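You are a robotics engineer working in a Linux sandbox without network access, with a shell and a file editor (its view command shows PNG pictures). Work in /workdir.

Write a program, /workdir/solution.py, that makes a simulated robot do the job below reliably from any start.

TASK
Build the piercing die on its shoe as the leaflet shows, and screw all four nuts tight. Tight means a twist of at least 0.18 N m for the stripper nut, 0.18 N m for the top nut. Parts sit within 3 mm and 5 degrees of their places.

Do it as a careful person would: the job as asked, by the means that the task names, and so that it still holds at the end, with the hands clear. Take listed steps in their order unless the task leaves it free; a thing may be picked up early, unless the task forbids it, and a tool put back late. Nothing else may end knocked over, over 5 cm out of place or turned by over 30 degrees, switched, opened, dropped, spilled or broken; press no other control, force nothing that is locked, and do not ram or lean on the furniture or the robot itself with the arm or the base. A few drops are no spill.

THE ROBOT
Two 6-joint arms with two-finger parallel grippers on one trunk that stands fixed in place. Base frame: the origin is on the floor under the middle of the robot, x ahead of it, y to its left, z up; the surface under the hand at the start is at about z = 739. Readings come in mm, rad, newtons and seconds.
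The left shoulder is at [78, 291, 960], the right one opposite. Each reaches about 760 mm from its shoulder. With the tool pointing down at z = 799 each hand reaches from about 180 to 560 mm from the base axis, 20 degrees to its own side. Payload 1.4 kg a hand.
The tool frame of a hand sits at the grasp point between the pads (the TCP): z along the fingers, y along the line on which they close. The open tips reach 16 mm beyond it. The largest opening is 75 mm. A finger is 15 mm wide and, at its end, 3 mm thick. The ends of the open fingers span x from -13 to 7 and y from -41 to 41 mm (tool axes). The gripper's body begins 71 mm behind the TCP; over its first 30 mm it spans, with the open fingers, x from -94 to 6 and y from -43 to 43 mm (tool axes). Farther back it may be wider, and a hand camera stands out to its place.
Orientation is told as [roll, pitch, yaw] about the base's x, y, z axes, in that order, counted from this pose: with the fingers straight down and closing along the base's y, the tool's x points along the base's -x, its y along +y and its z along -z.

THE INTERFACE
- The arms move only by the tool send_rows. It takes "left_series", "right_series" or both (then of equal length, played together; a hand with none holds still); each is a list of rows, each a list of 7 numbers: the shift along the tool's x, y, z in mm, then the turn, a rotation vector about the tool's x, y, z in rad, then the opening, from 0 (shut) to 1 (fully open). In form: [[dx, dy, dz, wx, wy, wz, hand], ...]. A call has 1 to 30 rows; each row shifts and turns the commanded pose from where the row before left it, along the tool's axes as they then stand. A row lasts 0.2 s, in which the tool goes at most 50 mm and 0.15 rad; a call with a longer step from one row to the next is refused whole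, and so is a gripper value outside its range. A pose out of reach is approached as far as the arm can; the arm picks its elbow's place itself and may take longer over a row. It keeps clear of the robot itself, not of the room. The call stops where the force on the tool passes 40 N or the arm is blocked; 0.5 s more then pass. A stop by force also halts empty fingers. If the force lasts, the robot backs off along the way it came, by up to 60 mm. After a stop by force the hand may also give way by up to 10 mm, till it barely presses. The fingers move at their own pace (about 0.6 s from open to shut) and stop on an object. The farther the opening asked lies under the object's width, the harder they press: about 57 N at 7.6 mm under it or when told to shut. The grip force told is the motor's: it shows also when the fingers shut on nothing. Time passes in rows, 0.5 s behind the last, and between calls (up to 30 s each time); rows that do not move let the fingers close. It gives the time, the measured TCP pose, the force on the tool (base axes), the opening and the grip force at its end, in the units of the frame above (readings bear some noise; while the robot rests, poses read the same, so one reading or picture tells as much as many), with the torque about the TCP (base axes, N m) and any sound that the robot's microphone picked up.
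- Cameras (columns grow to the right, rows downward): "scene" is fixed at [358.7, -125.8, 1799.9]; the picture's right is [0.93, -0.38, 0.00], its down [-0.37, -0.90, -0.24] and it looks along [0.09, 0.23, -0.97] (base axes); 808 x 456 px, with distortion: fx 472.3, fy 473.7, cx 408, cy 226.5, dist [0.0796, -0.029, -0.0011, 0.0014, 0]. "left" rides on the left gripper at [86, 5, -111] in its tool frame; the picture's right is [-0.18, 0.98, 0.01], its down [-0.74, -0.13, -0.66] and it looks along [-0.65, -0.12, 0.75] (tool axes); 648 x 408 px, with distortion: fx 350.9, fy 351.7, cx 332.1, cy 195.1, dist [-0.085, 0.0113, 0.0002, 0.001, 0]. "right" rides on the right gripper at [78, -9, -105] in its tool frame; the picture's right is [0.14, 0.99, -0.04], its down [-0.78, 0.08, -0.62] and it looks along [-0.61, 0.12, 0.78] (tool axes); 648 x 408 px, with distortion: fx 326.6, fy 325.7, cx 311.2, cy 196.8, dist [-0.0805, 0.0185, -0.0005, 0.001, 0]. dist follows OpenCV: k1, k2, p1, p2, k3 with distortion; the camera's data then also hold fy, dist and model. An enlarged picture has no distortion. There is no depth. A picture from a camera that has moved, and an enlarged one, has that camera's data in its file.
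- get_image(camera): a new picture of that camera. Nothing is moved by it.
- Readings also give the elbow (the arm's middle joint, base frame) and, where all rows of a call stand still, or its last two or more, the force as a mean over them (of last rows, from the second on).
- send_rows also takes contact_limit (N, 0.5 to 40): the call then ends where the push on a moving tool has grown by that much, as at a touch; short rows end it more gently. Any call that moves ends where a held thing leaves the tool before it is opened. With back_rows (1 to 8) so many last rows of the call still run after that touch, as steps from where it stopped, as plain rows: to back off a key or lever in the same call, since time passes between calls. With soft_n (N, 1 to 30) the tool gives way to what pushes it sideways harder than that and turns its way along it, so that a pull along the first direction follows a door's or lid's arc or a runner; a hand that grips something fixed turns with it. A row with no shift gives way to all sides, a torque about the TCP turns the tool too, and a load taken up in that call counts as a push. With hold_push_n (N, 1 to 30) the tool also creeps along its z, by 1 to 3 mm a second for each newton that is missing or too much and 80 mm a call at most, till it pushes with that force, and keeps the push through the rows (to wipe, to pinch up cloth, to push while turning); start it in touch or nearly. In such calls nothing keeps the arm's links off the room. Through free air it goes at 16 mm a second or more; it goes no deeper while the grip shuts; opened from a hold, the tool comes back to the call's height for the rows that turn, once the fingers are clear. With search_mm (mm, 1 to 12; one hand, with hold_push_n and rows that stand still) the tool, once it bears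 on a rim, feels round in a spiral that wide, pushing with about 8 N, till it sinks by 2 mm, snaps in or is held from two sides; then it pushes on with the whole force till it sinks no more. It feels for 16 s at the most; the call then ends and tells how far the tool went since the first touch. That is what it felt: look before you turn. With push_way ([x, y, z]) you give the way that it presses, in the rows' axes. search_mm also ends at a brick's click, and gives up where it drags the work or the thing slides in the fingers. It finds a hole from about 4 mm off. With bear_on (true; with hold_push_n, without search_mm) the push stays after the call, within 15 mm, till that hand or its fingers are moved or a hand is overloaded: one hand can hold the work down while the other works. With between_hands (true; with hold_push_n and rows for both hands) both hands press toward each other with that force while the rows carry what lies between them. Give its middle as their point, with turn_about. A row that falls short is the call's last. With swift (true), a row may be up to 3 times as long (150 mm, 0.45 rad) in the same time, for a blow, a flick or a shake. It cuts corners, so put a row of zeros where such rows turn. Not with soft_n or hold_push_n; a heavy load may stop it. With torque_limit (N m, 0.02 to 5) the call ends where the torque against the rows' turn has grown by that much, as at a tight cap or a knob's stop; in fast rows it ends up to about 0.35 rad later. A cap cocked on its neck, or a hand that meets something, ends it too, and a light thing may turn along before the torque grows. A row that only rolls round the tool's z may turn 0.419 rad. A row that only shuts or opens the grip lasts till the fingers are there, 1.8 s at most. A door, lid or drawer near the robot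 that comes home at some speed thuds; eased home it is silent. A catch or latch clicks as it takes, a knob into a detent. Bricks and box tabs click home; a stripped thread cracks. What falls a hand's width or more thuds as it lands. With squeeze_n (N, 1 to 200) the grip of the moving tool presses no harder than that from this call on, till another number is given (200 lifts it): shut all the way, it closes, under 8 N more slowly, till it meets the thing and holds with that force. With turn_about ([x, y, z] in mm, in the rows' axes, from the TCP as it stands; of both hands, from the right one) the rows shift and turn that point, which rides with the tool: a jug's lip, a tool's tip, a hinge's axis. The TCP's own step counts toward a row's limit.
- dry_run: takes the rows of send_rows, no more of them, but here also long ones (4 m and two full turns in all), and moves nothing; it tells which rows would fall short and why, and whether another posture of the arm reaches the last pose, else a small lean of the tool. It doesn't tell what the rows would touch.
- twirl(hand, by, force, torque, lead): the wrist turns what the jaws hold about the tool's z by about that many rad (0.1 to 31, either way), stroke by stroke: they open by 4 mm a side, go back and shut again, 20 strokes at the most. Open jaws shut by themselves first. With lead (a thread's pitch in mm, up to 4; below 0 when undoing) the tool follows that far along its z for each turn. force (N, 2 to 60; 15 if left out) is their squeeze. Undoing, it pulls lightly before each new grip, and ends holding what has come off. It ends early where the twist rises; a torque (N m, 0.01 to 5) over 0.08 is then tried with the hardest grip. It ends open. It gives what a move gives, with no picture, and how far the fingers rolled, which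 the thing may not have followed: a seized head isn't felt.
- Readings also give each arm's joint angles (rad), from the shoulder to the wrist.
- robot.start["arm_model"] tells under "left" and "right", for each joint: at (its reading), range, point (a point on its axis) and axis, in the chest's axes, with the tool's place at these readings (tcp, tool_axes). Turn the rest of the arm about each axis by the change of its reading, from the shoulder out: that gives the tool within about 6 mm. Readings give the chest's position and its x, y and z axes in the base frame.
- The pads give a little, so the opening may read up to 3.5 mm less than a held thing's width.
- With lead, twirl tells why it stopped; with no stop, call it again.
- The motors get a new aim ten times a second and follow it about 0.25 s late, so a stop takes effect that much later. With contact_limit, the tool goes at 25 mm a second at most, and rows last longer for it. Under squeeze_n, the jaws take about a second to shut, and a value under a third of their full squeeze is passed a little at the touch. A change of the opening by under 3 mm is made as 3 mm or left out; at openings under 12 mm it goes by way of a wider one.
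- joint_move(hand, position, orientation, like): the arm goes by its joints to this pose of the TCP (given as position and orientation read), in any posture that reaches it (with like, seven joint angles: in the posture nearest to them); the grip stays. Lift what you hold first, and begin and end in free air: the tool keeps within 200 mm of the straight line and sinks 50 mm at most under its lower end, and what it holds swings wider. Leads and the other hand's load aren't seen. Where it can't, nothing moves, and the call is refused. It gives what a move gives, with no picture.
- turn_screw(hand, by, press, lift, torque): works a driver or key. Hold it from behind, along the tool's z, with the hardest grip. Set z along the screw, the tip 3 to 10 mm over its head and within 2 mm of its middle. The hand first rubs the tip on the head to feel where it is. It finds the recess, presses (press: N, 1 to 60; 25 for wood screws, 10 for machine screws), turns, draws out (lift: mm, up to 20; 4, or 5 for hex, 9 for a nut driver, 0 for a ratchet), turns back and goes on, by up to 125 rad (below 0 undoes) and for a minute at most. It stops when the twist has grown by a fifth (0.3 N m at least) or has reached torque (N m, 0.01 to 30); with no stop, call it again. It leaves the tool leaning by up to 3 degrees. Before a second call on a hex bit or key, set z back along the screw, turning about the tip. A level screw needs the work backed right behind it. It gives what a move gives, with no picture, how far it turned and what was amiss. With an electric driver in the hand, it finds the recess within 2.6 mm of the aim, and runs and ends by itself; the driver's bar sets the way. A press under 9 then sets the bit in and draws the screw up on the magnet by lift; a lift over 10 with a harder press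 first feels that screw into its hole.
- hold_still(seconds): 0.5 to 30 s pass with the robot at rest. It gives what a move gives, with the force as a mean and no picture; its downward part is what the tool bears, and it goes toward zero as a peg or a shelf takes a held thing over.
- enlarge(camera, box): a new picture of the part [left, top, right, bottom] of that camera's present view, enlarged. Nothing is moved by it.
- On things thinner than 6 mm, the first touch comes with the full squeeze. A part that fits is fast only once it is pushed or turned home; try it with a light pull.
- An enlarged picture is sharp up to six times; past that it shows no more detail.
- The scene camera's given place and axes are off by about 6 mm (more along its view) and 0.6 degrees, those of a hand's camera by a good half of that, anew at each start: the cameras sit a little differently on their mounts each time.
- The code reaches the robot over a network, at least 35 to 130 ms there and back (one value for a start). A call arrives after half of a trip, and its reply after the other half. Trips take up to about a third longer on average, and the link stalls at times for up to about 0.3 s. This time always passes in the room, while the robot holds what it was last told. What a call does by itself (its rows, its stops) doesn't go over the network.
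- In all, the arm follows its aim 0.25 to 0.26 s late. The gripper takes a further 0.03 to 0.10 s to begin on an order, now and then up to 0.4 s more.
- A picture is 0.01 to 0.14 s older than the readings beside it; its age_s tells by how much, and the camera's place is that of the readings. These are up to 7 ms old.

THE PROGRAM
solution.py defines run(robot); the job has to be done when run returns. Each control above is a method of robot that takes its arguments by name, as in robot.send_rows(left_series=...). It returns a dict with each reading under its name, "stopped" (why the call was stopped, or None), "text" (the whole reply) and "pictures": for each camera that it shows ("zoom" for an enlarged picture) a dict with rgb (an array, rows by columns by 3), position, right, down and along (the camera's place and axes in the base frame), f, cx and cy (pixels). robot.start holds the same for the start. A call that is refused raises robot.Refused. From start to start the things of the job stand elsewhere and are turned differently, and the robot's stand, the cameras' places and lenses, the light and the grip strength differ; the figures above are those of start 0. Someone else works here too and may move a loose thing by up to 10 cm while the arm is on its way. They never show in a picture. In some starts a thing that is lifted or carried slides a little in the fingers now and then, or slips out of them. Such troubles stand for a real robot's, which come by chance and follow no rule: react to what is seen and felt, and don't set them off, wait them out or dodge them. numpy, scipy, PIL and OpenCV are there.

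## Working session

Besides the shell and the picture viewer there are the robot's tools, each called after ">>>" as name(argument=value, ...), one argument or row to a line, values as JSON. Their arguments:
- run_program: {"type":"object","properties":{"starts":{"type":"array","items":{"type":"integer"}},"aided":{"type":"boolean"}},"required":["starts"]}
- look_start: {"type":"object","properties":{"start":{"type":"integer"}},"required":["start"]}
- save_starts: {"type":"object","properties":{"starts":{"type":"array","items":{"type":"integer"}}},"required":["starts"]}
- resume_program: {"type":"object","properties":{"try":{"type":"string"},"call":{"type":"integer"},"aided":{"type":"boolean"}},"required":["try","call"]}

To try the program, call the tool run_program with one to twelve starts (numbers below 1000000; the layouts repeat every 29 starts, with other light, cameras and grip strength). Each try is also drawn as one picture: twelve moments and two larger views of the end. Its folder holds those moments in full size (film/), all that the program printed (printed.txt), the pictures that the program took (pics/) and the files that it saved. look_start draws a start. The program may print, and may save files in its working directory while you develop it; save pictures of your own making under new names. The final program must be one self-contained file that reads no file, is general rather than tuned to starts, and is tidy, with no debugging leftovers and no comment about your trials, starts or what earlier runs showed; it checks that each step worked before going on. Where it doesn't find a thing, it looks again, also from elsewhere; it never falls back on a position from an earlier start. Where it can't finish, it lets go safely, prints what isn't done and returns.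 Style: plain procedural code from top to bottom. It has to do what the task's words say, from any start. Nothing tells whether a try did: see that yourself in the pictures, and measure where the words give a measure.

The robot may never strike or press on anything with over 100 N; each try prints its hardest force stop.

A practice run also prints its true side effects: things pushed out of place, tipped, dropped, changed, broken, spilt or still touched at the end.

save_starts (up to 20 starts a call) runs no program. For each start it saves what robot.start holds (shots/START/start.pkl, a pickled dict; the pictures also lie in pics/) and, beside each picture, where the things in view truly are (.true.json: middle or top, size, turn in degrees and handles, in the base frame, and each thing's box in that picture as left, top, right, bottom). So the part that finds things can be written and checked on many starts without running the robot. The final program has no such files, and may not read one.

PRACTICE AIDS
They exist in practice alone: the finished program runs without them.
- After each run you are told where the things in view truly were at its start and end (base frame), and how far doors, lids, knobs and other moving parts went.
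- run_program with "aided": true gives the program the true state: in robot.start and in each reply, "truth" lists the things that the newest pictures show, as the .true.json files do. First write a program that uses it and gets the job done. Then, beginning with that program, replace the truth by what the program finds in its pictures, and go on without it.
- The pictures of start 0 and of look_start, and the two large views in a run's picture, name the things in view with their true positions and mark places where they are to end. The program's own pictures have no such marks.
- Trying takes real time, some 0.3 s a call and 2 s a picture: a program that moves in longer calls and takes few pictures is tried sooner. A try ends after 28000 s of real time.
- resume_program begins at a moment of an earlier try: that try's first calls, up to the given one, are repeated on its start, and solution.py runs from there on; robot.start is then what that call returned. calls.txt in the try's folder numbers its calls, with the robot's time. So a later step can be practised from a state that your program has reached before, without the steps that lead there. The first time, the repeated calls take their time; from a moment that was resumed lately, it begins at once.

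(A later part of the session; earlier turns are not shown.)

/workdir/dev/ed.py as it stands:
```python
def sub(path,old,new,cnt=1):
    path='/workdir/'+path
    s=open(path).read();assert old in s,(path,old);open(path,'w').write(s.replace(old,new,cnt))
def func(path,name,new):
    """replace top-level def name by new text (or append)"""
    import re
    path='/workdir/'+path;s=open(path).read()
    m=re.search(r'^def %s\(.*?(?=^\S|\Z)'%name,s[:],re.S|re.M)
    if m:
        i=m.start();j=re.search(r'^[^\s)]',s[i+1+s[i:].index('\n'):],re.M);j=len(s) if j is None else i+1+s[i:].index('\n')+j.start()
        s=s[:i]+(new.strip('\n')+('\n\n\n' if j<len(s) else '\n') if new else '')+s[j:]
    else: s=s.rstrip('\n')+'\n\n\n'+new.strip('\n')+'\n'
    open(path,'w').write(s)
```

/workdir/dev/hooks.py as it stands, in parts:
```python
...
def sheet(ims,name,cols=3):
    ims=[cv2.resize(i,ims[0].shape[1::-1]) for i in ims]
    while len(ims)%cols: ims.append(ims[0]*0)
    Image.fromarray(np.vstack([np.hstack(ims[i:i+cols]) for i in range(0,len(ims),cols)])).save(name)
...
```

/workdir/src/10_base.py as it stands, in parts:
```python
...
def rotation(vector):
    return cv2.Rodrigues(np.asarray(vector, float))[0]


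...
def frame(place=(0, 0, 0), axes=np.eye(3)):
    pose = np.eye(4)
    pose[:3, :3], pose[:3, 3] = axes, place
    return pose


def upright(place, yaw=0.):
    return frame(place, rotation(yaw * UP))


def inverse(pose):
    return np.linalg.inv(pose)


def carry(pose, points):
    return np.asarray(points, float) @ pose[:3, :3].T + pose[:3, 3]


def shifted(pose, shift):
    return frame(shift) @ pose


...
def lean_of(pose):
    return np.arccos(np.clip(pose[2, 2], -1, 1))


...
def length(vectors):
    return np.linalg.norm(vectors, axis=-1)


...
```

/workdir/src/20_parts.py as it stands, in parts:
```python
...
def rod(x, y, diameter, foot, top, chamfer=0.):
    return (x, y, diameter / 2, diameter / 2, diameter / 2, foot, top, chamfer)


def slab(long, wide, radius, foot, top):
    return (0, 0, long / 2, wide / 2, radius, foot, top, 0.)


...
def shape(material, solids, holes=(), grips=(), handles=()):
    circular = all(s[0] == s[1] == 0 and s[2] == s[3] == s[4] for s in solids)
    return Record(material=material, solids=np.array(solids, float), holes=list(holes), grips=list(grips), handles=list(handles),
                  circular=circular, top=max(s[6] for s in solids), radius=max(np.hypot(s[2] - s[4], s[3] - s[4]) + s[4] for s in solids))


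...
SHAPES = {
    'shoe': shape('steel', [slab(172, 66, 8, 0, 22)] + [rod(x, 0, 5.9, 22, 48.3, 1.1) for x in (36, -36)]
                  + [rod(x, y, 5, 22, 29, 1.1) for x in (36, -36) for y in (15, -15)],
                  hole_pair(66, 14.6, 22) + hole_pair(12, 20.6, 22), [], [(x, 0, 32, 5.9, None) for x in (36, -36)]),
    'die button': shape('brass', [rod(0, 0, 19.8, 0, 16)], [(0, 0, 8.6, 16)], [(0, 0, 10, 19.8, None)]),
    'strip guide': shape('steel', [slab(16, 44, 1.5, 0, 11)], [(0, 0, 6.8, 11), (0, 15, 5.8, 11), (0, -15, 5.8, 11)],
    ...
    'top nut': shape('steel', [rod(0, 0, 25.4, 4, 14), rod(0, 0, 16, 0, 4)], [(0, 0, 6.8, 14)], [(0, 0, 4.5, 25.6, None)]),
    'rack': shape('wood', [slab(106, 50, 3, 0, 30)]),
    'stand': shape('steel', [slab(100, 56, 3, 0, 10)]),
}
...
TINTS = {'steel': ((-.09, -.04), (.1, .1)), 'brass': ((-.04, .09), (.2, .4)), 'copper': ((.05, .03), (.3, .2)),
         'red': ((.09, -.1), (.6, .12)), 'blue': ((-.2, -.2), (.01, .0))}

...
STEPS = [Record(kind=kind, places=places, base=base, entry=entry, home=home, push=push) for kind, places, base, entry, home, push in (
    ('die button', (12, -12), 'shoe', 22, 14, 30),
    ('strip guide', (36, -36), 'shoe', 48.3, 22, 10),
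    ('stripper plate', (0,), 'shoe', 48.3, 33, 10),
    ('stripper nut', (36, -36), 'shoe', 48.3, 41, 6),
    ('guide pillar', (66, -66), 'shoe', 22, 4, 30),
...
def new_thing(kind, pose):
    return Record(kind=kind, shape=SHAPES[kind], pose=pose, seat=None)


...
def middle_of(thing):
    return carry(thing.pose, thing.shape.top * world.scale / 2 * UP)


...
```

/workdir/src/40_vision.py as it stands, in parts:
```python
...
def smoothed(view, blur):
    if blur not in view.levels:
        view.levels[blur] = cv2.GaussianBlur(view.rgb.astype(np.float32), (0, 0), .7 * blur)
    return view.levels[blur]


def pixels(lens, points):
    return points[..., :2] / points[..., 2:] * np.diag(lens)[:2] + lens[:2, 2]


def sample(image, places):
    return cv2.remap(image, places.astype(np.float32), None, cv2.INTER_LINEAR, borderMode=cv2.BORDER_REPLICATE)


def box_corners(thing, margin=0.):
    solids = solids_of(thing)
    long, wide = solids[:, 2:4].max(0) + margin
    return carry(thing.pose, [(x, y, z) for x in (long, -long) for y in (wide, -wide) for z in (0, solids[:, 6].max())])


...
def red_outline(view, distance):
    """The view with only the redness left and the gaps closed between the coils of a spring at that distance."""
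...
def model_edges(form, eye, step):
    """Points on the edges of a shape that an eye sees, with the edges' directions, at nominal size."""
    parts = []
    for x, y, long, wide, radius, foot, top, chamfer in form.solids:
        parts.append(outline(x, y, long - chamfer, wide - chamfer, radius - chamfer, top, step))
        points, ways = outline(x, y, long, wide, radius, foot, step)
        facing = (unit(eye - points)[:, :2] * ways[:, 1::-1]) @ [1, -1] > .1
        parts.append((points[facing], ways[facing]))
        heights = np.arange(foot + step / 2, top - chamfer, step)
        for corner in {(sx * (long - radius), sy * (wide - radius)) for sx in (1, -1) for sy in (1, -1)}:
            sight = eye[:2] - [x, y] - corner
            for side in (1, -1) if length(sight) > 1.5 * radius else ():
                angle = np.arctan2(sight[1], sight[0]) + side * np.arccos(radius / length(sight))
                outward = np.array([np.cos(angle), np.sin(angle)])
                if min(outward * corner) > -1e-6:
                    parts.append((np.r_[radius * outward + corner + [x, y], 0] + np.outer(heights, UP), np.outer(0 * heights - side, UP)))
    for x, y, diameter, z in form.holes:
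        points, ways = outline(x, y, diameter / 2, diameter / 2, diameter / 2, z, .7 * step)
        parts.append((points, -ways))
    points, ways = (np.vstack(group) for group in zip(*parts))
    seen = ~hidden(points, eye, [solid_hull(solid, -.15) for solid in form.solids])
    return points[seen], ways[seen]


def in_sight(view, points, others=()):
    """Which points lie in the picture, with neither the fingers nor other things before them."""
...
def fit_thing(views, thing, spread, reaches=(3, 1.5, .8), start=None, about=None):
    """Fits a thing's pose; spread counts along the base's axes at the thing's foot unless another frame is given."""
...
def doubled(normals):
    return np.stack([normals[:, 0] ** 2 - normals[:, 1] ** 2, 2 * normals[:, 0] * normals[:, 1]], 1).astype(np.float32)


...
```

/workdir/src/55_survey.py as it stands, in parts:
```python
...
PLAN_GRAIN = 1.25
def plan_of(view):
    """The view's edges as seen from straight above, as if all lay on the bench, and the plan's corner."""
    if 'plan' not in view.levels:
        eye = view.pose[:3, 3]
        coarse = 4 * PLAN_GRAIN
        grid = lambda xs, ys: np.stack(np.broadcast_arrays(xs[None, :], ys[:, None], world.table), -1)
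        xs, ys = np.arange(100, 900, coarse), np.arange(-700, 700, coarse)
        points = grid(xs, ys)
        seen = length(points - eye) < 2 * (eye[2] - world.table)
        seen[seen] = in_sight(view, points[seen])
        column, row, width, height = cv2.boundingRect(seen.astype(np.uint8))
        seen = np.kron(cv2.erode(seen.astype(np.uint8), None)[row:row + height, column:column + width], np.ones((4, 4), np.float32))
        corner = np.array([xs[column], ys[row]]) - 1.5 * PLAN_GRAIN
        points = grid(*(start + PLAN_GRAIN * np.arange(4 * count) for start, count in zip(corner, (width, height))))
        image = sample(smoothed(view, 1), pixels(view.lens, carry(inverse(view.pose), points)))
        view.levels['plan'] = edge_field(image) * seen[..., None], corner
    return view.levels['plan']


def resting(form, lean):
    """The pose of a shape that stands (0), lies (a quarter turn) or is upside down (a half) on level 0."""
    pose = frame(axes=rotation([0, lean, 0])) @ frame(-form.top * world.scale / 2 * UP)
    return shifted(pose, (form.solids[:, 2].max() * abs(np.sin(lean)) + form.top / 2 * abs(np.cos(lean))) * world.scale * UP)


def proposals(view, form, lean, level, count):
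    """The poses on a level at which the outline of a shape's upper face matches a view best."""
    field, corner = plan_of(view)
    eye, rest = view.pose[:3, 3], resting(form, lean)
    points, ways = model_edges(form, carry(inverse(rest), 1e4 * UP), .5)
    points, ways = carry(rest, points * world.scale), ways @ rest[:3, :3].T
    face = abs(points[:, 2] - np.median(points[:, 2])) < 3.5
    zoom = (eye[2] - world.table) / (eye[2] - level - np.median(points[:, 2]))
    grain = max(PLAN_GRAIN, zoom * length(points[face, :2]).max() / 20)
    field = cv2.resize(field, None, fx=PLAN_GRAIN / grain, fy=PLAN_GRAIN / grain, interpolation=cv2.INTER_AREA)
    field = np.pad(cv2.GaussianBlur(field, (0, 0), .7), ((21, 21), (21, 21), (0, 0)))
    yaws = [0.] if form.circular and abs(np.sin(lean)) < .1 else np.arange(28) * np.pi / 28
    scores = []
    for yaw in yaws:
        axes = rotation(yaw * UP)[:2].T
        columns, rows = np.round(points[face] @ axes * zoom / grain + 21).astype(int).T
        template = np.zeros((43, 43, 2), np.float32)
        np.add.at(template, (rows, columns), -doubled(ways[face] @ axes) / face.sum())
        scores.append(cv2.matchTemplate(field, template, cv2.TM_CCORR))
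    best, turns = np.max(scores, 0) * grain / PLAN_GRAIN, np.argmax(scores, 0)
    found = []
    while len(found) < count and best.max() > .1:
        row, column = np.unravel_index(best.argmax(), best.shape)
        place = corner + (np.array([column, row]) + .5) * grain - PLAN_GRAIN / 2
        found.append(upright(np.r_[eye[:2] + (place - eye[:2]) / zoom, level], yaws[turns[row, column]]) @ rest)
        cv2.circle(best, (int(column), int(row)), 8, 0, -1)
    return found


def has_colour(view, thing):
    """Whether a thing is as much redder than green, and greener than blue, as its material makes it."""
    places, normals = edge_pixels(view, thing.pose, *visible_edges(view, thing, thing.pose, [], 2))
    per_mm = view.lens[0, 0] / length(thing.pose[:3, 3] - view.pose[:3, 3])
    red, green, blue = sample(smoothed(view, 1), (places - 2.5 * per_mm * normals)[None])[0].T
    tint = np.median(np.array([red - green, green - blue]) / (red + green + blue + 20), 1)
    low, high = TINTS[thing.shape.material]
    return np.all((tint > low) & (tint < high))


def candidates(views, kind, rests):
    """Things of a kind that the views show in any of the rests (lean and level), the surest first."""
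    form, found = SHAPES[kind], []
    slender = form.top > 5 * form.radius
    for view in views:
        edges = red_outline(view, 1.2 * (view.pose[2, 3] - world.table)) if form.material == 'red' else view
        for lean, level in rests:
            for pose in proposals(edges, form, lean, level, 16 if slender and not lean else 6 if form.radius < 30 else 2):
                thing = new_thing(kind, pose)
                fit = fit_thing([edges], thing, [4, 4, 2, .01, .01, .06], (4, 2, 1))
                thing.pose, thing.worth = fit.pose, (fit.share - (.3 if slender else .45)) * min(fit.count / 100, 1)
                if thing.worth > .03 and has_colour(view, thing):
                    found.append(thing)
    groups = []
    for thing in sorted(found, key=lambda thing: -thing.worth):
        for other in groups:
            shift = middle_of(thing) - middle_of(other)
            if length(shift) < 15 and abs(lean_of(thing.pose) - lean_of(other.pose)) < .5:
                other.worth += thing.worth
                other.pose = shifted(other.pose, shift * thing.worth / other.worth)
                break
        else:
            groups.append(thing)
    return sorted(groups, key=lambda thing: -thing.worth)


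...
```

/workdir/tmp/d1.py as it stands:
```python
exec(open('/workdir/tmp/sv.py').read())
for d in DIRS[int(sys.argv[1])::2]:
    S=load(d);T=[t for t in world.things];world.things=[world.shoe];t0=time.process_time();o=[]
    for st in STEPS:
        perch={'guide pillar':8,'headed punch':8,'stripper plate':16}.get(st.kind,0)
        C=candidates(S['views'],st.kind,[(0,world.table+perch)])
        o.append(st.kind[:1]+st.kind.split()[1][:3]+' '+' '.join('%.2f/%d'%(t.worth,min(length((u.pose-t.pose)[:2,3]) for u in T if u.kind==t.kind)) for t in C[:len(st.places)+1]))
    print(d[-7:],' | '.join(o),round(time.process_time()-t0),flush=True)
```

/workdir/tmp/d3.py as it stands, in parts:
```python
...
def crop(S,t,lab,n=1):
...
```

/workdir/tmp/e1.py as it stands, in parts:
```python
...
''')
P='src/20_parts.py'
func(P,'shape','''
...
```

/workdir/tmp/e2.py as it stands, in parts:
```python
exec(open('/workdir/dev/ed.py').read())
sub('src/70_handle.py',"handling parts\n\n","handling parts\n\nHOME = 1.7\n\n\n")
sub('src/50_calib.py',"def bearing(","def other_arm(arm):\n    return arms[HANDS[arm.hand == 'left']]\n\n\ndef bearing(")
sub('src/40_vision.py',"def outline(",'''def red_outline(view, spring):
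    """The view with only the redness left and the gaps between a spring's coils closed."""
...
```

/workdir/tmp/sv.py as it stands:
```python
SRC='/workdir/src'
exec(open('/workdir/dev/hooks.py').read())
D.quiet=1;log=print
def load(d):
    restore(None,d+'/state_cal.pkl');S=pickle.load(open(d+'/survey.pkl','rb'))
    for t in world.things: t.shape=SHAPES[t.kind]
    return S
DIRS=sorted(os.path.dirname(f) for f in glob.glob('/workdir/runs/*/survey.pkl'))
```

View /workdir/tmp/a.png

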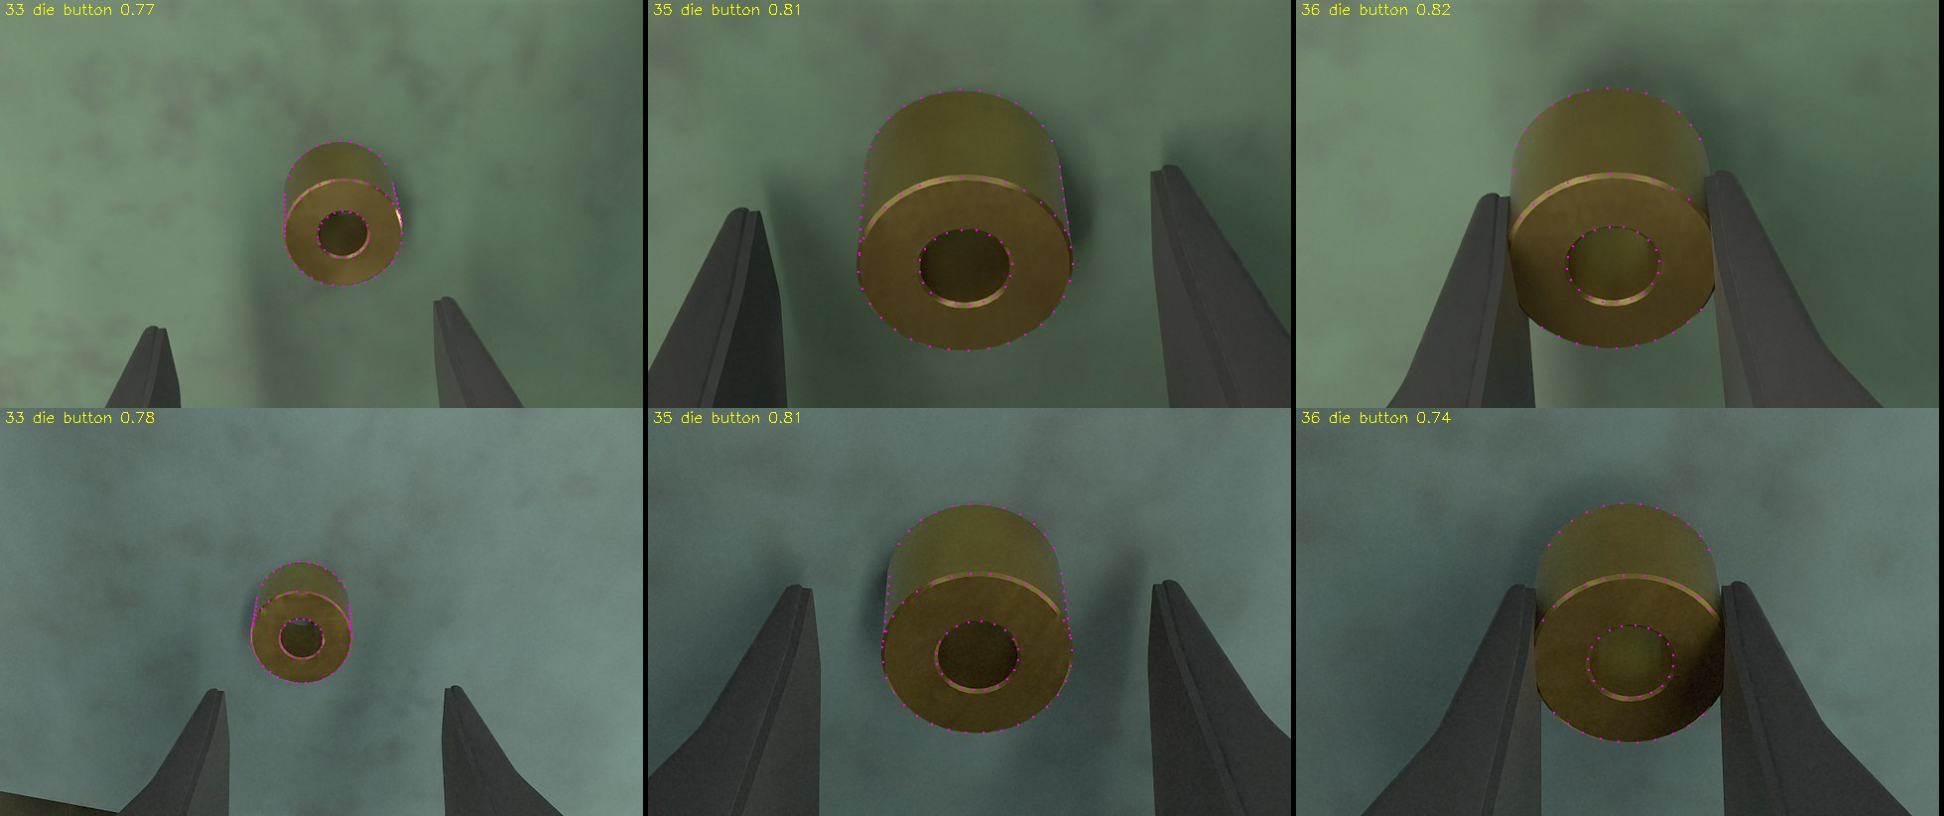

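```bash
cd /workdir && python3 - <<'E'
import cv2,glob,numpy as np,re
def near(run,i):
    a=cv2.imread(f'runs/{run}/dbg/{i:04d}.jpg');best=None
    for f in sorted(glob.glob(f'runs/{run}/pics/*.png'))[:90]:
        b=cv2.imread(f)
        if b.shape==a.shape:
            e=abs(255*(b/255.)**.7-a).mean()
            if best is None or e<best[0]: best=(e,b)
    return (255*(best[1]/255.)**.6).astype(np.uint8)
L=open('runs/030_start9/log.txt').read()
ids=[int(x) for x in re.findall(r'fit \[(\d+)\] shoe',L) if int(x)>36]
a=near('030_start9',35)[140:350,220:440];b=near('030_start9',ids[0]);h,w=b.shape[:2]
c=near('030_start9',8)
cv2.imwrite('tmp/a.png',np.hstack([cv2.resize(x,(int(x.shape[1]*480/x.shape[0]),480),interpolation=2) for x in (a,b,c[c.shape[0]//4:3*c.shape[0]//4,c.shape[1]//4:3*c.shape[1]//4])]))
E
```

```text
(no output)
```

View /workdir/tmp/a.png

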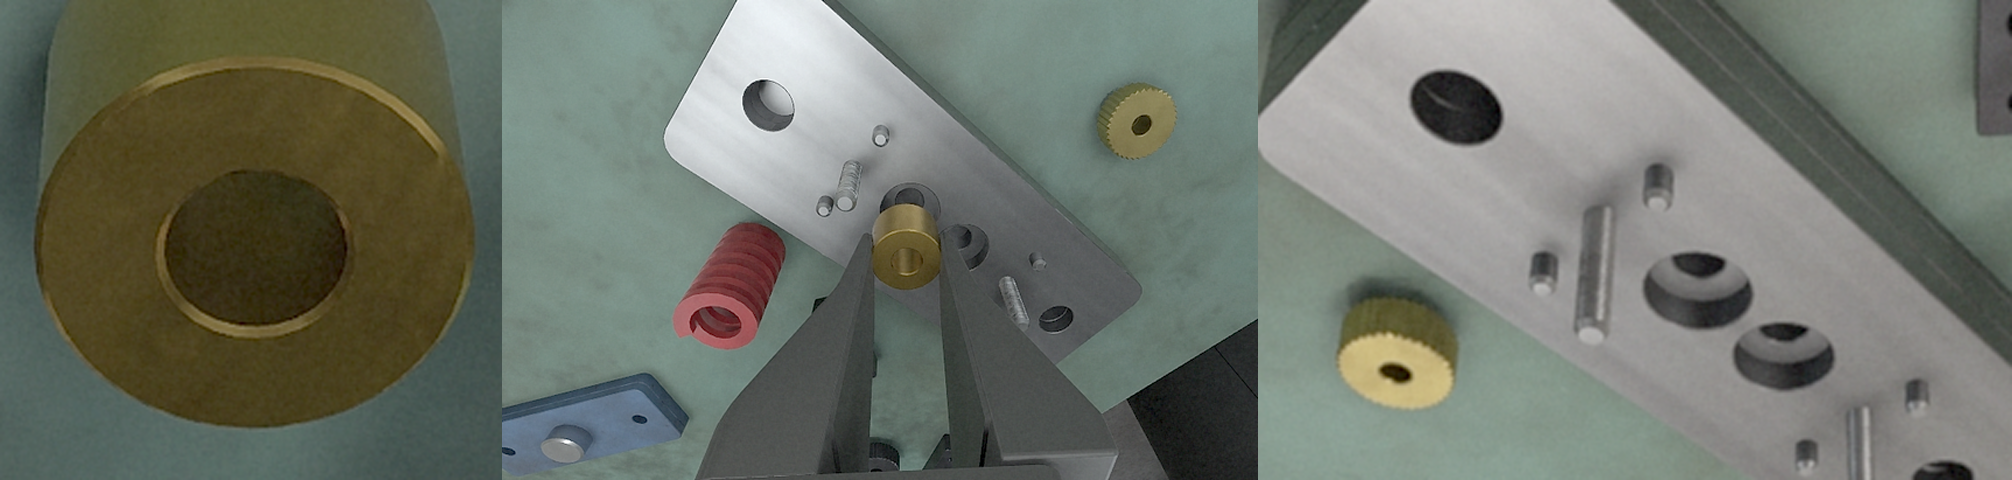

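```bash
cd /workdir && python3 - <<'E'
exec(open('/workdir/dev/ed.py').read())
func('src/55_survey.py','proposals','''
def peaks(scores, count, apart):
    """Rows and columns of the highest scores that lie some cells apart."""
    found = []
    while len(found) < count and scores.max() > .1:
        row, column = np.unravel_index(scores.argmax(), scores.shape)
        cv2.circle(scores, (int(column), int(row)), apart, 0, -1)
        found.append((row, column))
    return found


def match_face(view, form, lean, level, count):
    """The poses on a level at which the outline of a shape's upper face matches a view best."""
    field, corner = plan_of(view)
    eye, rest = view.pose[:3, 3], resting(form, lean)
    points, ways = model_edges(form, carry(inverse(rest), 1e4 * UP), .5)
    points, ways = carry(rest, points * world.scale), ways @ rest[:3, :3].T
    face = abs(points[:, 2] - np.median(points[:, 2])) < 3.5
    zoom = (eye[2] - world.table) / (eye[2] - level - np.median(points[:, 2]))
    grain = max(PLAN_GRAIN, zoom * length(points[face, :2]).max() / 20)
    field = cv2.resize(field, None, fx=PLAN_GRAIN / grain, fy=PLAN_GRAIN / grain, interpolation=cv2.INTER_AREA)
    field = np.pad(cv2.GaussianBlur(field, (0, 0), .7), ((21, 21), (21, 21), (0, 0)))
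    yaws = [0.] if form.circular and abs(np.sin(lean)) < .1 else np.arange(56 if lean else 28) * np.pi / 28
    scores = []
    for yaw in yaws:
        axes = rotation(yaw * UP)[:2].T
        columns, rows = np.round(points[face] @ axes * zoom / grain + 21).astype(int).T
        template = np.zeros((43, 43, 2), np.float32)
        np.add.at(template, (rows, columns), -doubled(ways[face] @ axes) / face.sum())
        scores.append(cv2.matchTemplate(field, template, cv2.TM_CCORR))
    turns, poses = np.argmax(scores, 0), []
    for row, column in peaks(np.max(scores, 0) * grain / PLAN_GRAIN, count, 8):
        place = corner + (np.array([column, row]) + .5) * grain - PLAN_GRAIN / 2
        poses.append(upright(np.r_[eye[:2] + (place - eye[:2]) / zoom, level], yaws[turns[row, column]]) @ rest)
    return poses


def match_post(view, form, level, count):
    """The poses on a level at which a tall round shape matches a view best, sought on rings round the camera."""
    field, corner = plan_of(view)
    field = cv2.GaussianBlur(field, (0, 0), 1.2)
    eye = view.pose[:3, 3]
    turns = np.exp(1j * (np.arctan2(view.pose[1, 2], view.pose[0, 2]) + np.arange(-2, 2, .008))).astype(np.complex64)
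    radii = np.arange(0, 1.5 * (eye[2] - level), 2.5)
    flat = lambda points: (points[:, 0] + 1j * points[:, 1]) * (eye[2] - world.table) / (eye[2] - points[:, 2])
    scores = []
    for ring, radius in enumerate(radii):
        if ring % 10 == 0:
            points, ways = model_edges(form, np.array([-radius - 12, 0, eye[2] - level]) / world.scale, 6)
        at = points * world.scale + [radius, 0, level]
        places = (np.outer(flat(at), turns) + complex(*(eye[:2] - corner))) / PLAN_GRAIN
        edges = sample(field, np.dstack([places.real, places.imag])).view(np.complex64)[..., 0]
        scores.append(-(np.exp(-2j * np.angle(flat(at + .01 * ways) - flat(at))) @ edges / turns ** 2).real / len(at))
    places = [radii[row] * turns[column] for row, column in peaks(np.array(scores), count, 7)]
    return [frame([eye[0] + place.real, eye[1] + place.imag, level]) for place in places]
''')
sub('src/55_survey.py',"""            for pose in proposals(edges, form, lean, level, 16 if slender and not lean else 6 if form.radius < 30 else 2):
                thing = new_thing(kind, pose)
                fit = fit_thing([edges], thing, [4, 4, 2, .01, .01, .06], (4, 2, 1))""","""            post = form.top > 3 * form.radius and not lean
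            for pose in match_post(edges, form, level, 5) if post else match_face(edges, form, lean, level, 6 if form.radius < 30 else 2):
                thing = new_thing(kind, pose)
                fit = fit_thing([edges], thing, [4, 4, .3, .01, .01, .06], (4, 2, 1))""")
sub('src/55_survey.py',"""    red, green, blue = sample(smoothed(view, 1), (places - 2.5 * per_mm * normals)[None])[0].T
""","""    colours = sample(smoothed(view, 1), (places - 2.5 * per_mm * normals)[None])[0]
    red, green, blue = colours[colours.max(1) <= max(235, np.percentile(colours.max(1), 20))].T
""")
E
python3 tmp/d1.py 0 > tmp/o0 & python3 tmp/d1.py 1; wait; cat tmp/o0
cat > tmp/d4.py <<'E'
exec(open('/workdir/tmp/sv.py').read())
S=load('/workdir/runs/030_start9');world.things=[world.shoe];print(world.scale)
for d in(23.4,25,26.5,28,30):
    SHAPES['x']=shape('brass',[rod(0,0,d,4,14),rod(0,0,16,0,4)],[(0,0,6.8,14)])
    print(d,['%.2f %d,%d'%(t.worth,*t.pose[:2,3]) for t in candidates(S['views'],'x',[(0,world.table)])])
E
python3 tmp/d4.py
```

```text
_start1 dbut 1.36/7 1.27/5 | sgui 1.51/5 0.84/9 0.05/327 | spla 1.29/7 | snut 1.17/195 0.74/5 0.03/475 | gpil 1.09/4 1.06/4 0.50/400 | dspr 0.35/8 | ppla 2.15/5 0.11/477 | hpun 1.09/8 0.72/6 0.24/681 | bpla 1.67/7 | tnut 1.65/7 0.83/606 20
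_start2 dbut 1.18/7 1.12/1 | sgui 1.42/5 1.14/7 | spla 1.73/6 0.05/24 | snut 0.97/149 0.59/4 | gpil 0.44/7 0.41/30 0.41/15 | dspr 0.59/1 0.59/2 | ppla 1.86/2 | hpun 0.43/4 0.42/4 0.28/378 | bpla 0.36/7 | tnut 0.56/251 0.38/6 19
_start5 dbut 0.92/4 0.91/4 | sgui 1.17/4 0.62/4 | spla 1.37/6 | snut 1.06/6 0.96/4 0.09/479 | gpil 0.78/14 0.65/3 0.55/4 | dspr 1.12/5 0.74/3 | ppla 1.56/3 | hpun 0.72/6 0.44/13 0.24/365 | bpla 0.80/4 | tnut 0.69/428 0.37/5 40
_start9 dbut 0.92/9 0.71/2 | sgui 1.29/3 1.01/2 | spla 1.23/5 | snut 1.57/6 1.06/141 0.28/634 | gpil 0.71/6 0.61/5 0.29/404 | dspr 0.32/3 0.31/1 | ppla 1.89/1 | hpun 0.60/7 0.24/401 0.13/819 | bpla 1.45/3 | tnut 1.22/3 1.05/80 0.09/438 31
_start0 dbut 2.17/3 1.11/5 0.29/24 | sgui 1.37/6 1.18/4 | spla 1.54/2 0.22/20 | snut 1.62/222 1.12/5 0.12/257 | gpil 0.64/527 0.53/452 0.46/17 | dspr 0.60/9 0.44/6 | ppla 1.60/3 | hpun 0.35/6 0.22/403 0.21/233 | bpla 0.65/8 | tnut 1.11/8 1.08/182 20
start17 dbut 1.43/3 1.24/5 0.04/83 | sgui 1.90/6 1.32/2 0.07/23 | spla 1.34/3 | snut 2.11/454 0.67/11 0.04/266 | gpil 0.53/1 0.32/453 0.28/14 | dspr 0.81/7 0.21/5 | ppla 1.42/5 0.05/113 | hpun 0.87/2 0.87/2 0.27/168 | bpla 1.07/6 | tnut 1.44/165 1.41/7 20
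_start3 dbut 1.88/3 0.46/2 | sgui 0.78/1 0.27/11 | spla 0.92/0 | snut 1.44/157 0.97/6 | gpil 0.56/503 0.44/6 0.13/236 | dspr 0.58/2 0.28/2 | ppla 1.86/3 | hpun 0.72/2 0.52/2 0.12/744 | bpla 1.49/4 | tnut 1.12/2 1.04/279 0.06/878 41
_start8 dbut 1.29/4 1.16/5 | sgui 1.54/5 0.85/3 | spla 1.90/4 | snut 1.48/674 0.39/6 0.21/927 | gpil 0.99/494 0.56/579 0.40/100 | dspr 1.86/1 0.43/2 | ppla 1.57/5 | hpun 0.90/2 0.84/2 0.50/551 | bpla 1.39/3 | tnut 2.12/323 0.41/8 32
1.0765213318222493
23.4 ['1.57 490,-143', '1.06 370,-77', '0.28 361,479']
25 ['1.56 490,-143', '1.09 370,-77', '0.58 364,480']
26.5 ['1.03 489,-144', '0.79 372,-75', '0.46 364,480']
28 ['0.28 492,-139']
30 []
```

```bash
cd /workdir && cat > tmp/d5.py <<'E'
exec(open('/workdir/tmp/d3.py').read().split('ims=[]')[0])
ims=[]
S=load('/workdir/runs/030_start1');t=[t for t in world.things if t.kind=='die spring'][0];world.things=[world.shoe]
for v in S['views']:
    if in_sight(v,box_corners(t)).all():
        e=red_outline(v,1.2*(v.pose[2,3]-world.table))
        for nm,P in(('post',match_post(e,t.shape,world.table,3)),('face',match_face(e,t.shape,0,world.table,3))):
            for p in P:
                u=new_thing(t.kind,p);f=fit_thing([e],u,[4,4,.3,.01,.01,.06],(4,2,1))
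                if length((p-t.pose)[:3,3])<40: print(nm,(p-t.pose)[:3,3],f.share,f.count)
        ims+=crop(dict(views=[e]),t,'e')+crop(dict(views=[v]),t,'%d'%length(v.pose[:3,3]-t.pose[:3,3]))
S=load('/workdir/runs/030_start9');ims+=crop(S,new_thing('stripper nut',frame([361,479,world.table])),'9',3)
for d in DIRS:
    S=load(d);T=world.things;world.things=[world.shoe]
    for k,r in zip('gh',[t for t in T if t.kind=='rack']):
        V=[v for v in S['views'] if in_sight(v,box_corners(r)).all()]
        V.sort(key=lambda v:length(v.pose[:3,3]-r.pose[:3,3]))
        if not V: continue
        R=[]
        for L in range(84,116,3):
            for W in range(36,54,3):
                r.shape=shape('wood',[slab(L,W,2,0,26)]);f=fit_thing(V[:1],r,[6,6,.3,.01,.01,.06],(6,3,1.5));R.append((f.share,L,W,f.pose))
        _,L,W,r.pose=max(R,key=lambda a:a[0]);R=[]
        for H in range(20,36,2):
          for dl in(-1.5,0,1.5):
           for dw in(-1.5,0,1.5):
            r.shape=shape('wood',[slab(L+dl,W+dw,2,0,H)]);f=fit_thing(V[:1],r,[6,6,.3,.01,.01,.06],(4,2,1));R.append((round(f.share,2),L+dl,W+dw,H))
        print(d[-7:],k,round(world.scale,3),max(R));ims+=crop(S,r,k)
sheet(ims,'/workdir/tmp/a.png',9)
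E
python3 tmp/d5.py
```

```text
post [5.39 3.9  0.  ] 0.6654995930851101 142
post [23.18 13.03  0.  ] 0.36219625403578454 141
face [-1.35  1.03  0.  ] 0.299738081286032 141
face [5.46 4.93 0.  ] 0.3635323244596912 141
_start0 g 1.001 (np.float64(0.8), 103.5, 49.5, 28)
_start0 h 1.001 (np.float64(0.46), 93, 37.5, 26)
_start1 g 1.028 (np.float64(0.71), 103.5, 49.5, 28)
_start1 h 1.028 (np.float64(0.77), 94.5, 49.5, 28)
start17 g 1.007 (np.float64(0.77), 102, 49.5, 28)
start17 h 1.007 (np.float64(0.74), 94.5, 49.5, 28)
_start2 g 1.066 (np.float64(0.73), 103.5, 51, 26)
_start2 h 1.066 (np.float64(0.63), 96, 49.5, 28)
_start3 g 1.041 (np.float64(0.71), 100.5, 49.5, 28)
_start3 h 1.041 (np.float64(0.86), 96, 49.5, 28)
_start5 g 0.948 (np.float64(0.81), 103.5, 49.5, 28)
_start5 h 0.948 (np.float64(0.77), 94.5, 49.5, 26)
_start8 g 0.969 (np.float64(0.71), 103.5, 49.5, 28)
_start8 h 0.969 (np.float64(0.8), 96, 49.5, 28)
_start9 g 1.077 (np.float64(0.79), 102, 49.5, 28)
_start9 h 1.077 (np.float64(0.8), 96, 49.5, 28)
```

View /workdir/tmp/a.png

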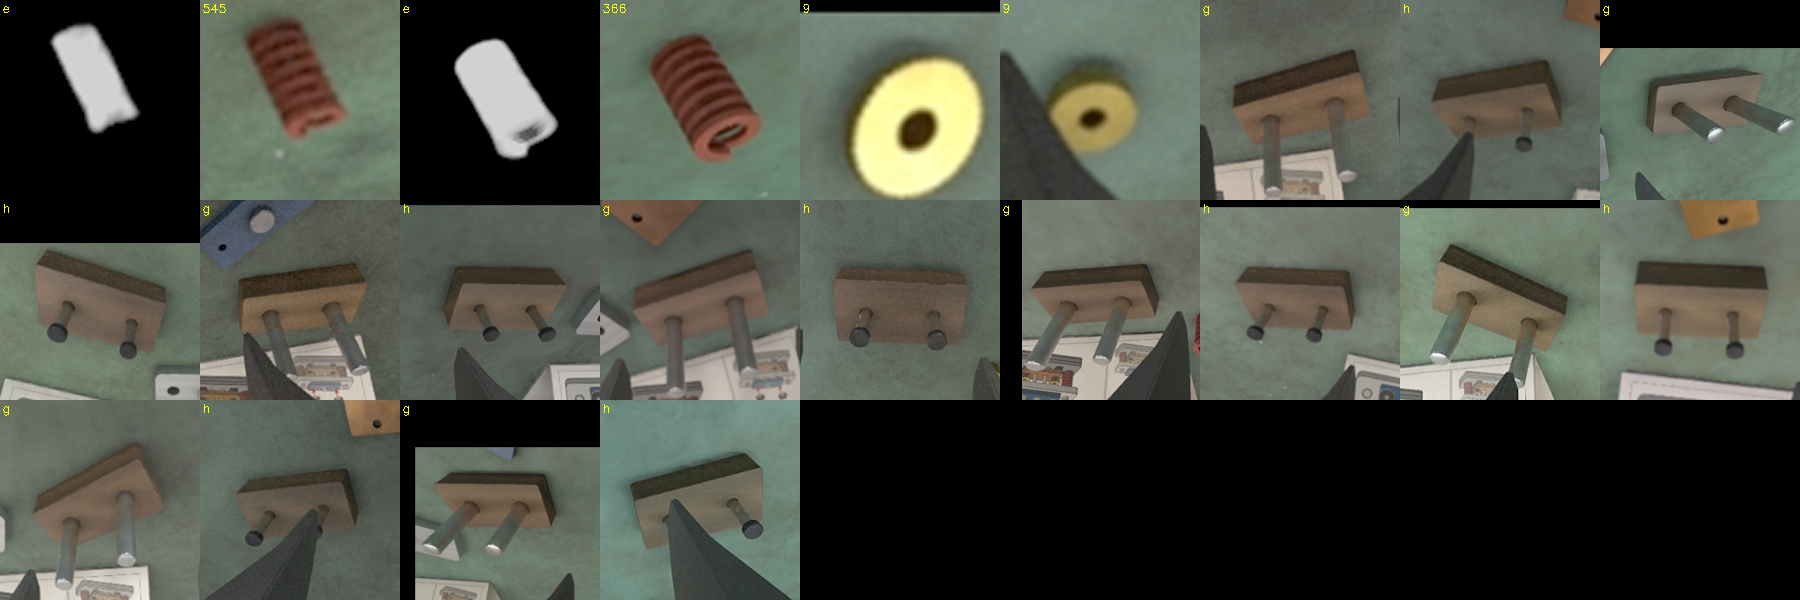

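```bash
cd /workdir && python3 - <<'E'
exec(open('/workdir/dev/ed.py').read())
sub('src/40_vision.py',"np.outer(0 * heights - side, UP)","np.outer(0 * heights + side, UP)")
sub('src/20_parts.py',"""    'rack': shape('wood', [slab(106, 50, 3, 0, 30)]),
""","""    'pillar rack': shape('wood', [slab(103, 49.5, 2, 0, 28)] + [rod(x, 0, 13.8, 28, 100, 1.5) for x in (27, -27)]),
    'punch rack': shape('wood', [slab(95, 49.5, 2, 0, 28)] + [rod(x, 0, *size) for x in (25, -25) for size in ((7.8, 28, 62), (12.8, 62, 67))]),
    'rack': shape('wood', [slab(104, 50, 2, 0, 28.5)]),
""")
sub('src/20_parts.py',"""'blue': ((-.2, -.2), (.01, .0))}""","""'blue': ((-.2, -.2), (.01, .0)), 'wood': ((-.02, .0), (.2, .2))}""")
sub('src/55_survey.py',"image = sample(smoothed(view, 1), pixels","blur = int(np.clip(.6 * PLAN_GRAIN * view.lens[0, 0] / (eye[2] - world.table), 1, 4))\n        image = sample(smoothed(view, blur), pixels")
func('src/55_survey.py','candidates','''
def worth_of(view, edges, thing):
    """Fits a proposed thing to a view and tells how well its edges, size and colour agree; 0 if they do not."""
    fit = fit_thing([edges], thing, [4, 4, .3, .01, .01, .06], (4, 2, 1))
    thing.pose = fit.pose
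    if fit.share < .47 or fit.count < 40 or not has_colour(view, thing):
        return 0
    free = fit_thing([edges], thing, [30, 30, 30, .01, .01, .02], (1.5, 1))
    size = length(fit.pose[:3, 3] - view.pose[:3, 3]) / length(free.pose[:3, 3] - view.pose[:3, 3])
    thing.sizes = [size]
    return (fit.share - .45) * fit.count


def candidates(views, kind, rests):
    """Things of a kind that the views show in any of the rests (lean and level), the surest first."""
    form, found = SHAPES[kind], []
    for view in views:
        edges = red_outline(view, 1.2 * (view.pose[2, 3] - world.table)) if form.material == 'red' else view
        for lean, level in rests:
            post = form.top > 3 * form.radius and not lean
            for pose in match_post(edges, form, level, 4) if post else match_face(edges, form, lean, level, 6 if form.radius < 30 else 3):
                found.append(new_thing(kind, pose))
                found[-1].worth = worth_of(view, edges, found[-1])
    groups = []
    for thing in sorted((thing for thing in found if thing.worth), key=lambda thing: -thing.worth):
        for other in groups:
            shift = middle_of(thing) - middle_of(other)
            if length(shift) < 15 and abs(shift[2]) < 5 and abs(lean_of(thing.pose) - lean_of(other.pose)) < .5:
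                other.worth += thing.worth
                other.sizes += thing.sizes
                other.pose = shifted(other.pose, shift * thing.worth / other.worth)
                break
        else:
            groups.append(thing)
    return sorted(groups, key=lambda thing: -thing.worth)
''')
E
cat > tmp/d1.py <<'E'
exec(open('/workdir/tmp/sv.py').read())
for d in DIRS[int(sys.argv[1])::2]:
    S=load(d);T=[t for t in world.things];world.things=[world.shoe];t0=time.process_time();o=[];z=[]
    for st in STEPS:
        k={'guide pillar':'pillar rack','headed punch':'punch rack'}.get(st.kind,st.kind)
        perch={'stripper plate':16}.get(st.kind,0)
        C=candidates(S['views'],k,[(0,world.table+perch)])
        o.append(st.kind[:1]+st.kind.split()[1][:3]+' '+' '.join('%d/%d'%(t.worth,min(length((u.pose-t.pose)[:2,3]) for u in T if u.kind in t.kind)) for t in C[:len(st.places)+1-('rack' in k)]))
        if k in('stripper nut','die button','top nut'): z+=[k[:3]]+[(100*np.array(t.sizes)-100).round().astype(int) for t in C[:3]]
    print(d[-7:],' | '.join(o),round(time.process_time()-t0),'\n    ',*z,flush=True)
E
python3 tmp/d1.py 0 > tmp/o0 & python3 tmp/d1.py 1; wait; cat tmp/o0
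```

```text
_start1 dbut 140/7 131/5 | sgui 214/5 131/9 6/327 | spla 186/7 | snut 123/196 78/6 3/475 | gpil  | dspr 59/7 57/4 3/25 | ppla 630/4 13/477 | hpun 144/5 | bpla 252/8 | tnut 183/7 88/606 27 
     die [-2 -2 -1 -2] [-3 -2 -4] str [-3 -2 -1] [-3 -3] [-13] top [-2 -1 -1 -2] [-2  1]
_start2 dbut 122/7 115/1 | sgui 192/5 154/7 | spla 234/6 8/24 | snut 102/149 59/4 | gpil  | dspr 156/1 121/0 | ppla 459/2 | hpun 48/6 | bpla 61/7 | tnut 57/251 40/6 24 
     die [-2 -3 -1] [-1 -1 -4] str [-2 -2 -3] [-2 -2] top [ 0 -1] [-1]
_start5 dbut 144/4 95/4 | sgui 185/4 76/4 | spla 186/7 9/20 | snut 108/6 102/4 8/479 | gpil  | dspr 168/3 151/5 15/16 | ppla 456/3 | hpun 108/1 19/5 | bpla 139/4 | tnut 73/428 39/5 19 
     die [-2 -2 -3] [-2 -1] str [-2 -3 -1] [-2 -3 -4] [1] top [ 0 -5 -1] [1]
_start9 dbut 93/9 74/2 2/266 | sgui 194/3 150/2 | spla 193/5 3/23 | snut 168/6 107/141 28/634 | gpil  | dspr 126/3 79/4 4/21 | ppla 590/1 5/52 | hpun 14/5 | bpla 255/3 | tnut 134/3 113/80 9/438 17 
     die [-2 -2] [-4 -3] [-2] str [-3 -3 -3 -1 -3] [-3 -2 -3] [3] top [-1 -5 -1] [ 0 -1 -1] [-10]
_start0 dbut 219/3 114/5 29/24 | sgui 184/6 178/4 | spla 200/0 74/17 | snut 177/222 119/5 12/257 | gpil  | dspr 71/6 71/8 | ppla 469/3 | hpun 63/2 | bpla 104/8 | tnut 122/8 117/182 27 
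     die [-2 -4 -4 -3 -4 -4 -3] [-2 -2 -3] [-7] str [-3 -3 -1 -3 -2 -2] [-3 -3 -4] [-15] top [-1 -5 -1] [-2 -1  0 -5]
start17 dbut 147/3 128/5 3/83 | sgui 275/6 195/2 8/23 | spla 188/3 | snut 223/454 70/11 4/266 | gpil  | dspr 131/6 40/4 | ppla 462/4 4/113 | hpun 81/1 | bpla 167/6 | tnut 156/165 152/7 25 
     die [-4 -5 -3] [-1  0 -3] [5] str [-4 -5 -3 -1 -5 -4] [-2 -3] [-14] top [-4  0 -6 -3] [-3  0 -5 -3]
_start3 dbut 193/3 79/3 | sgui 121/1 36/11 | spla 151/0 | snut 147/157 101/6 | gpil  | dspr 208/1 100/1 23/19 | ppla 545/2 | hpun 174/2 | bpla 261/4 | tnut 121/2 110/279 6/878 18 
     die [-2 -3 -2 -2 -3] [-3 -2] str [-3 -3 -2 -2] [-4 -5 -1] top [-3  1  0] [-1  0 -1] [-1]
_start8 dbut 133/4 119/5 | sgui 210/5 127/3 | spla 271/4 13/25 | snut 156/674 39/6 21/927 | gpil  | dspr 298/1 117/2 11/19 | ppla 437/4 16/497 | hpun 74/6 22/14 | bpla 247/3 | tnut 240/323 44/8 19 
     die [-2 -2 -1] [-4 -2 -3] str [-2 -3 -1 -2] [-3] [-2] top [-2 -1 -1  0 -1 -4] [-2]
```

```bash
cd /workdir && python3 - <<'E'
exec(open('/workdir/dev/ed.py').read())
sub('src/55_survey.py',"""    face = abs(points[:, 2] - np.median(points[:, 2])) < 3.5
    zoom = (eye[2] - world.table) / (eye[2] - level - np.median(points[:, 2]))
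""","""    face = abs(ways[:, 2]) < .8
    height = np.median(points[face, 2])
    face &= abs(points[:, 2] - height) < 3.5
    zoom = (eye[2] - world.table) / (eye[2] - level - height)
""")
E
cat > tmp/d6.py <<'E'
exec(open('/workdir/tmp/d3.py').read().split('ims=[]')[0])
rows=[]
for d in '589':
    S=load('/workdir/runs/030_start'+d);world.things=[world.shoe];v=S['scene'][0];im=(255*(v.rgb/255.)**.7).astype(np.uint8)
    C=candidates(S['views'],'stripper nut',[(0,world.table)])[:3]
    for t in C: cv2.circle(im,pixels(v.lens,carry(inverse(v.pose),t.pose[:3,3])).astype(int).tolist(),14,(255,0,255) if t is C[2] else (0,255,255))
    c=(crop(S,C[2],'%d,%d'%tuple(C[2].pose[:2,3]),2)*2)[:2]
    rows.append(np.hstack([im,cv2.resize(np.vstack(c),(228,456))]))
    print([[round(t.worth) for t in candidates(S['views'],k,[(0,world.table)])[:2]] for k in('pillar rack','punch rack')])
sheet(rows,'/workdir/tmp/a.png',2)
E
python3 tmp/d6.py
```

```text
[[296], [109, 19]]
[[186], [74, 22]]
[[180], [14]]
```

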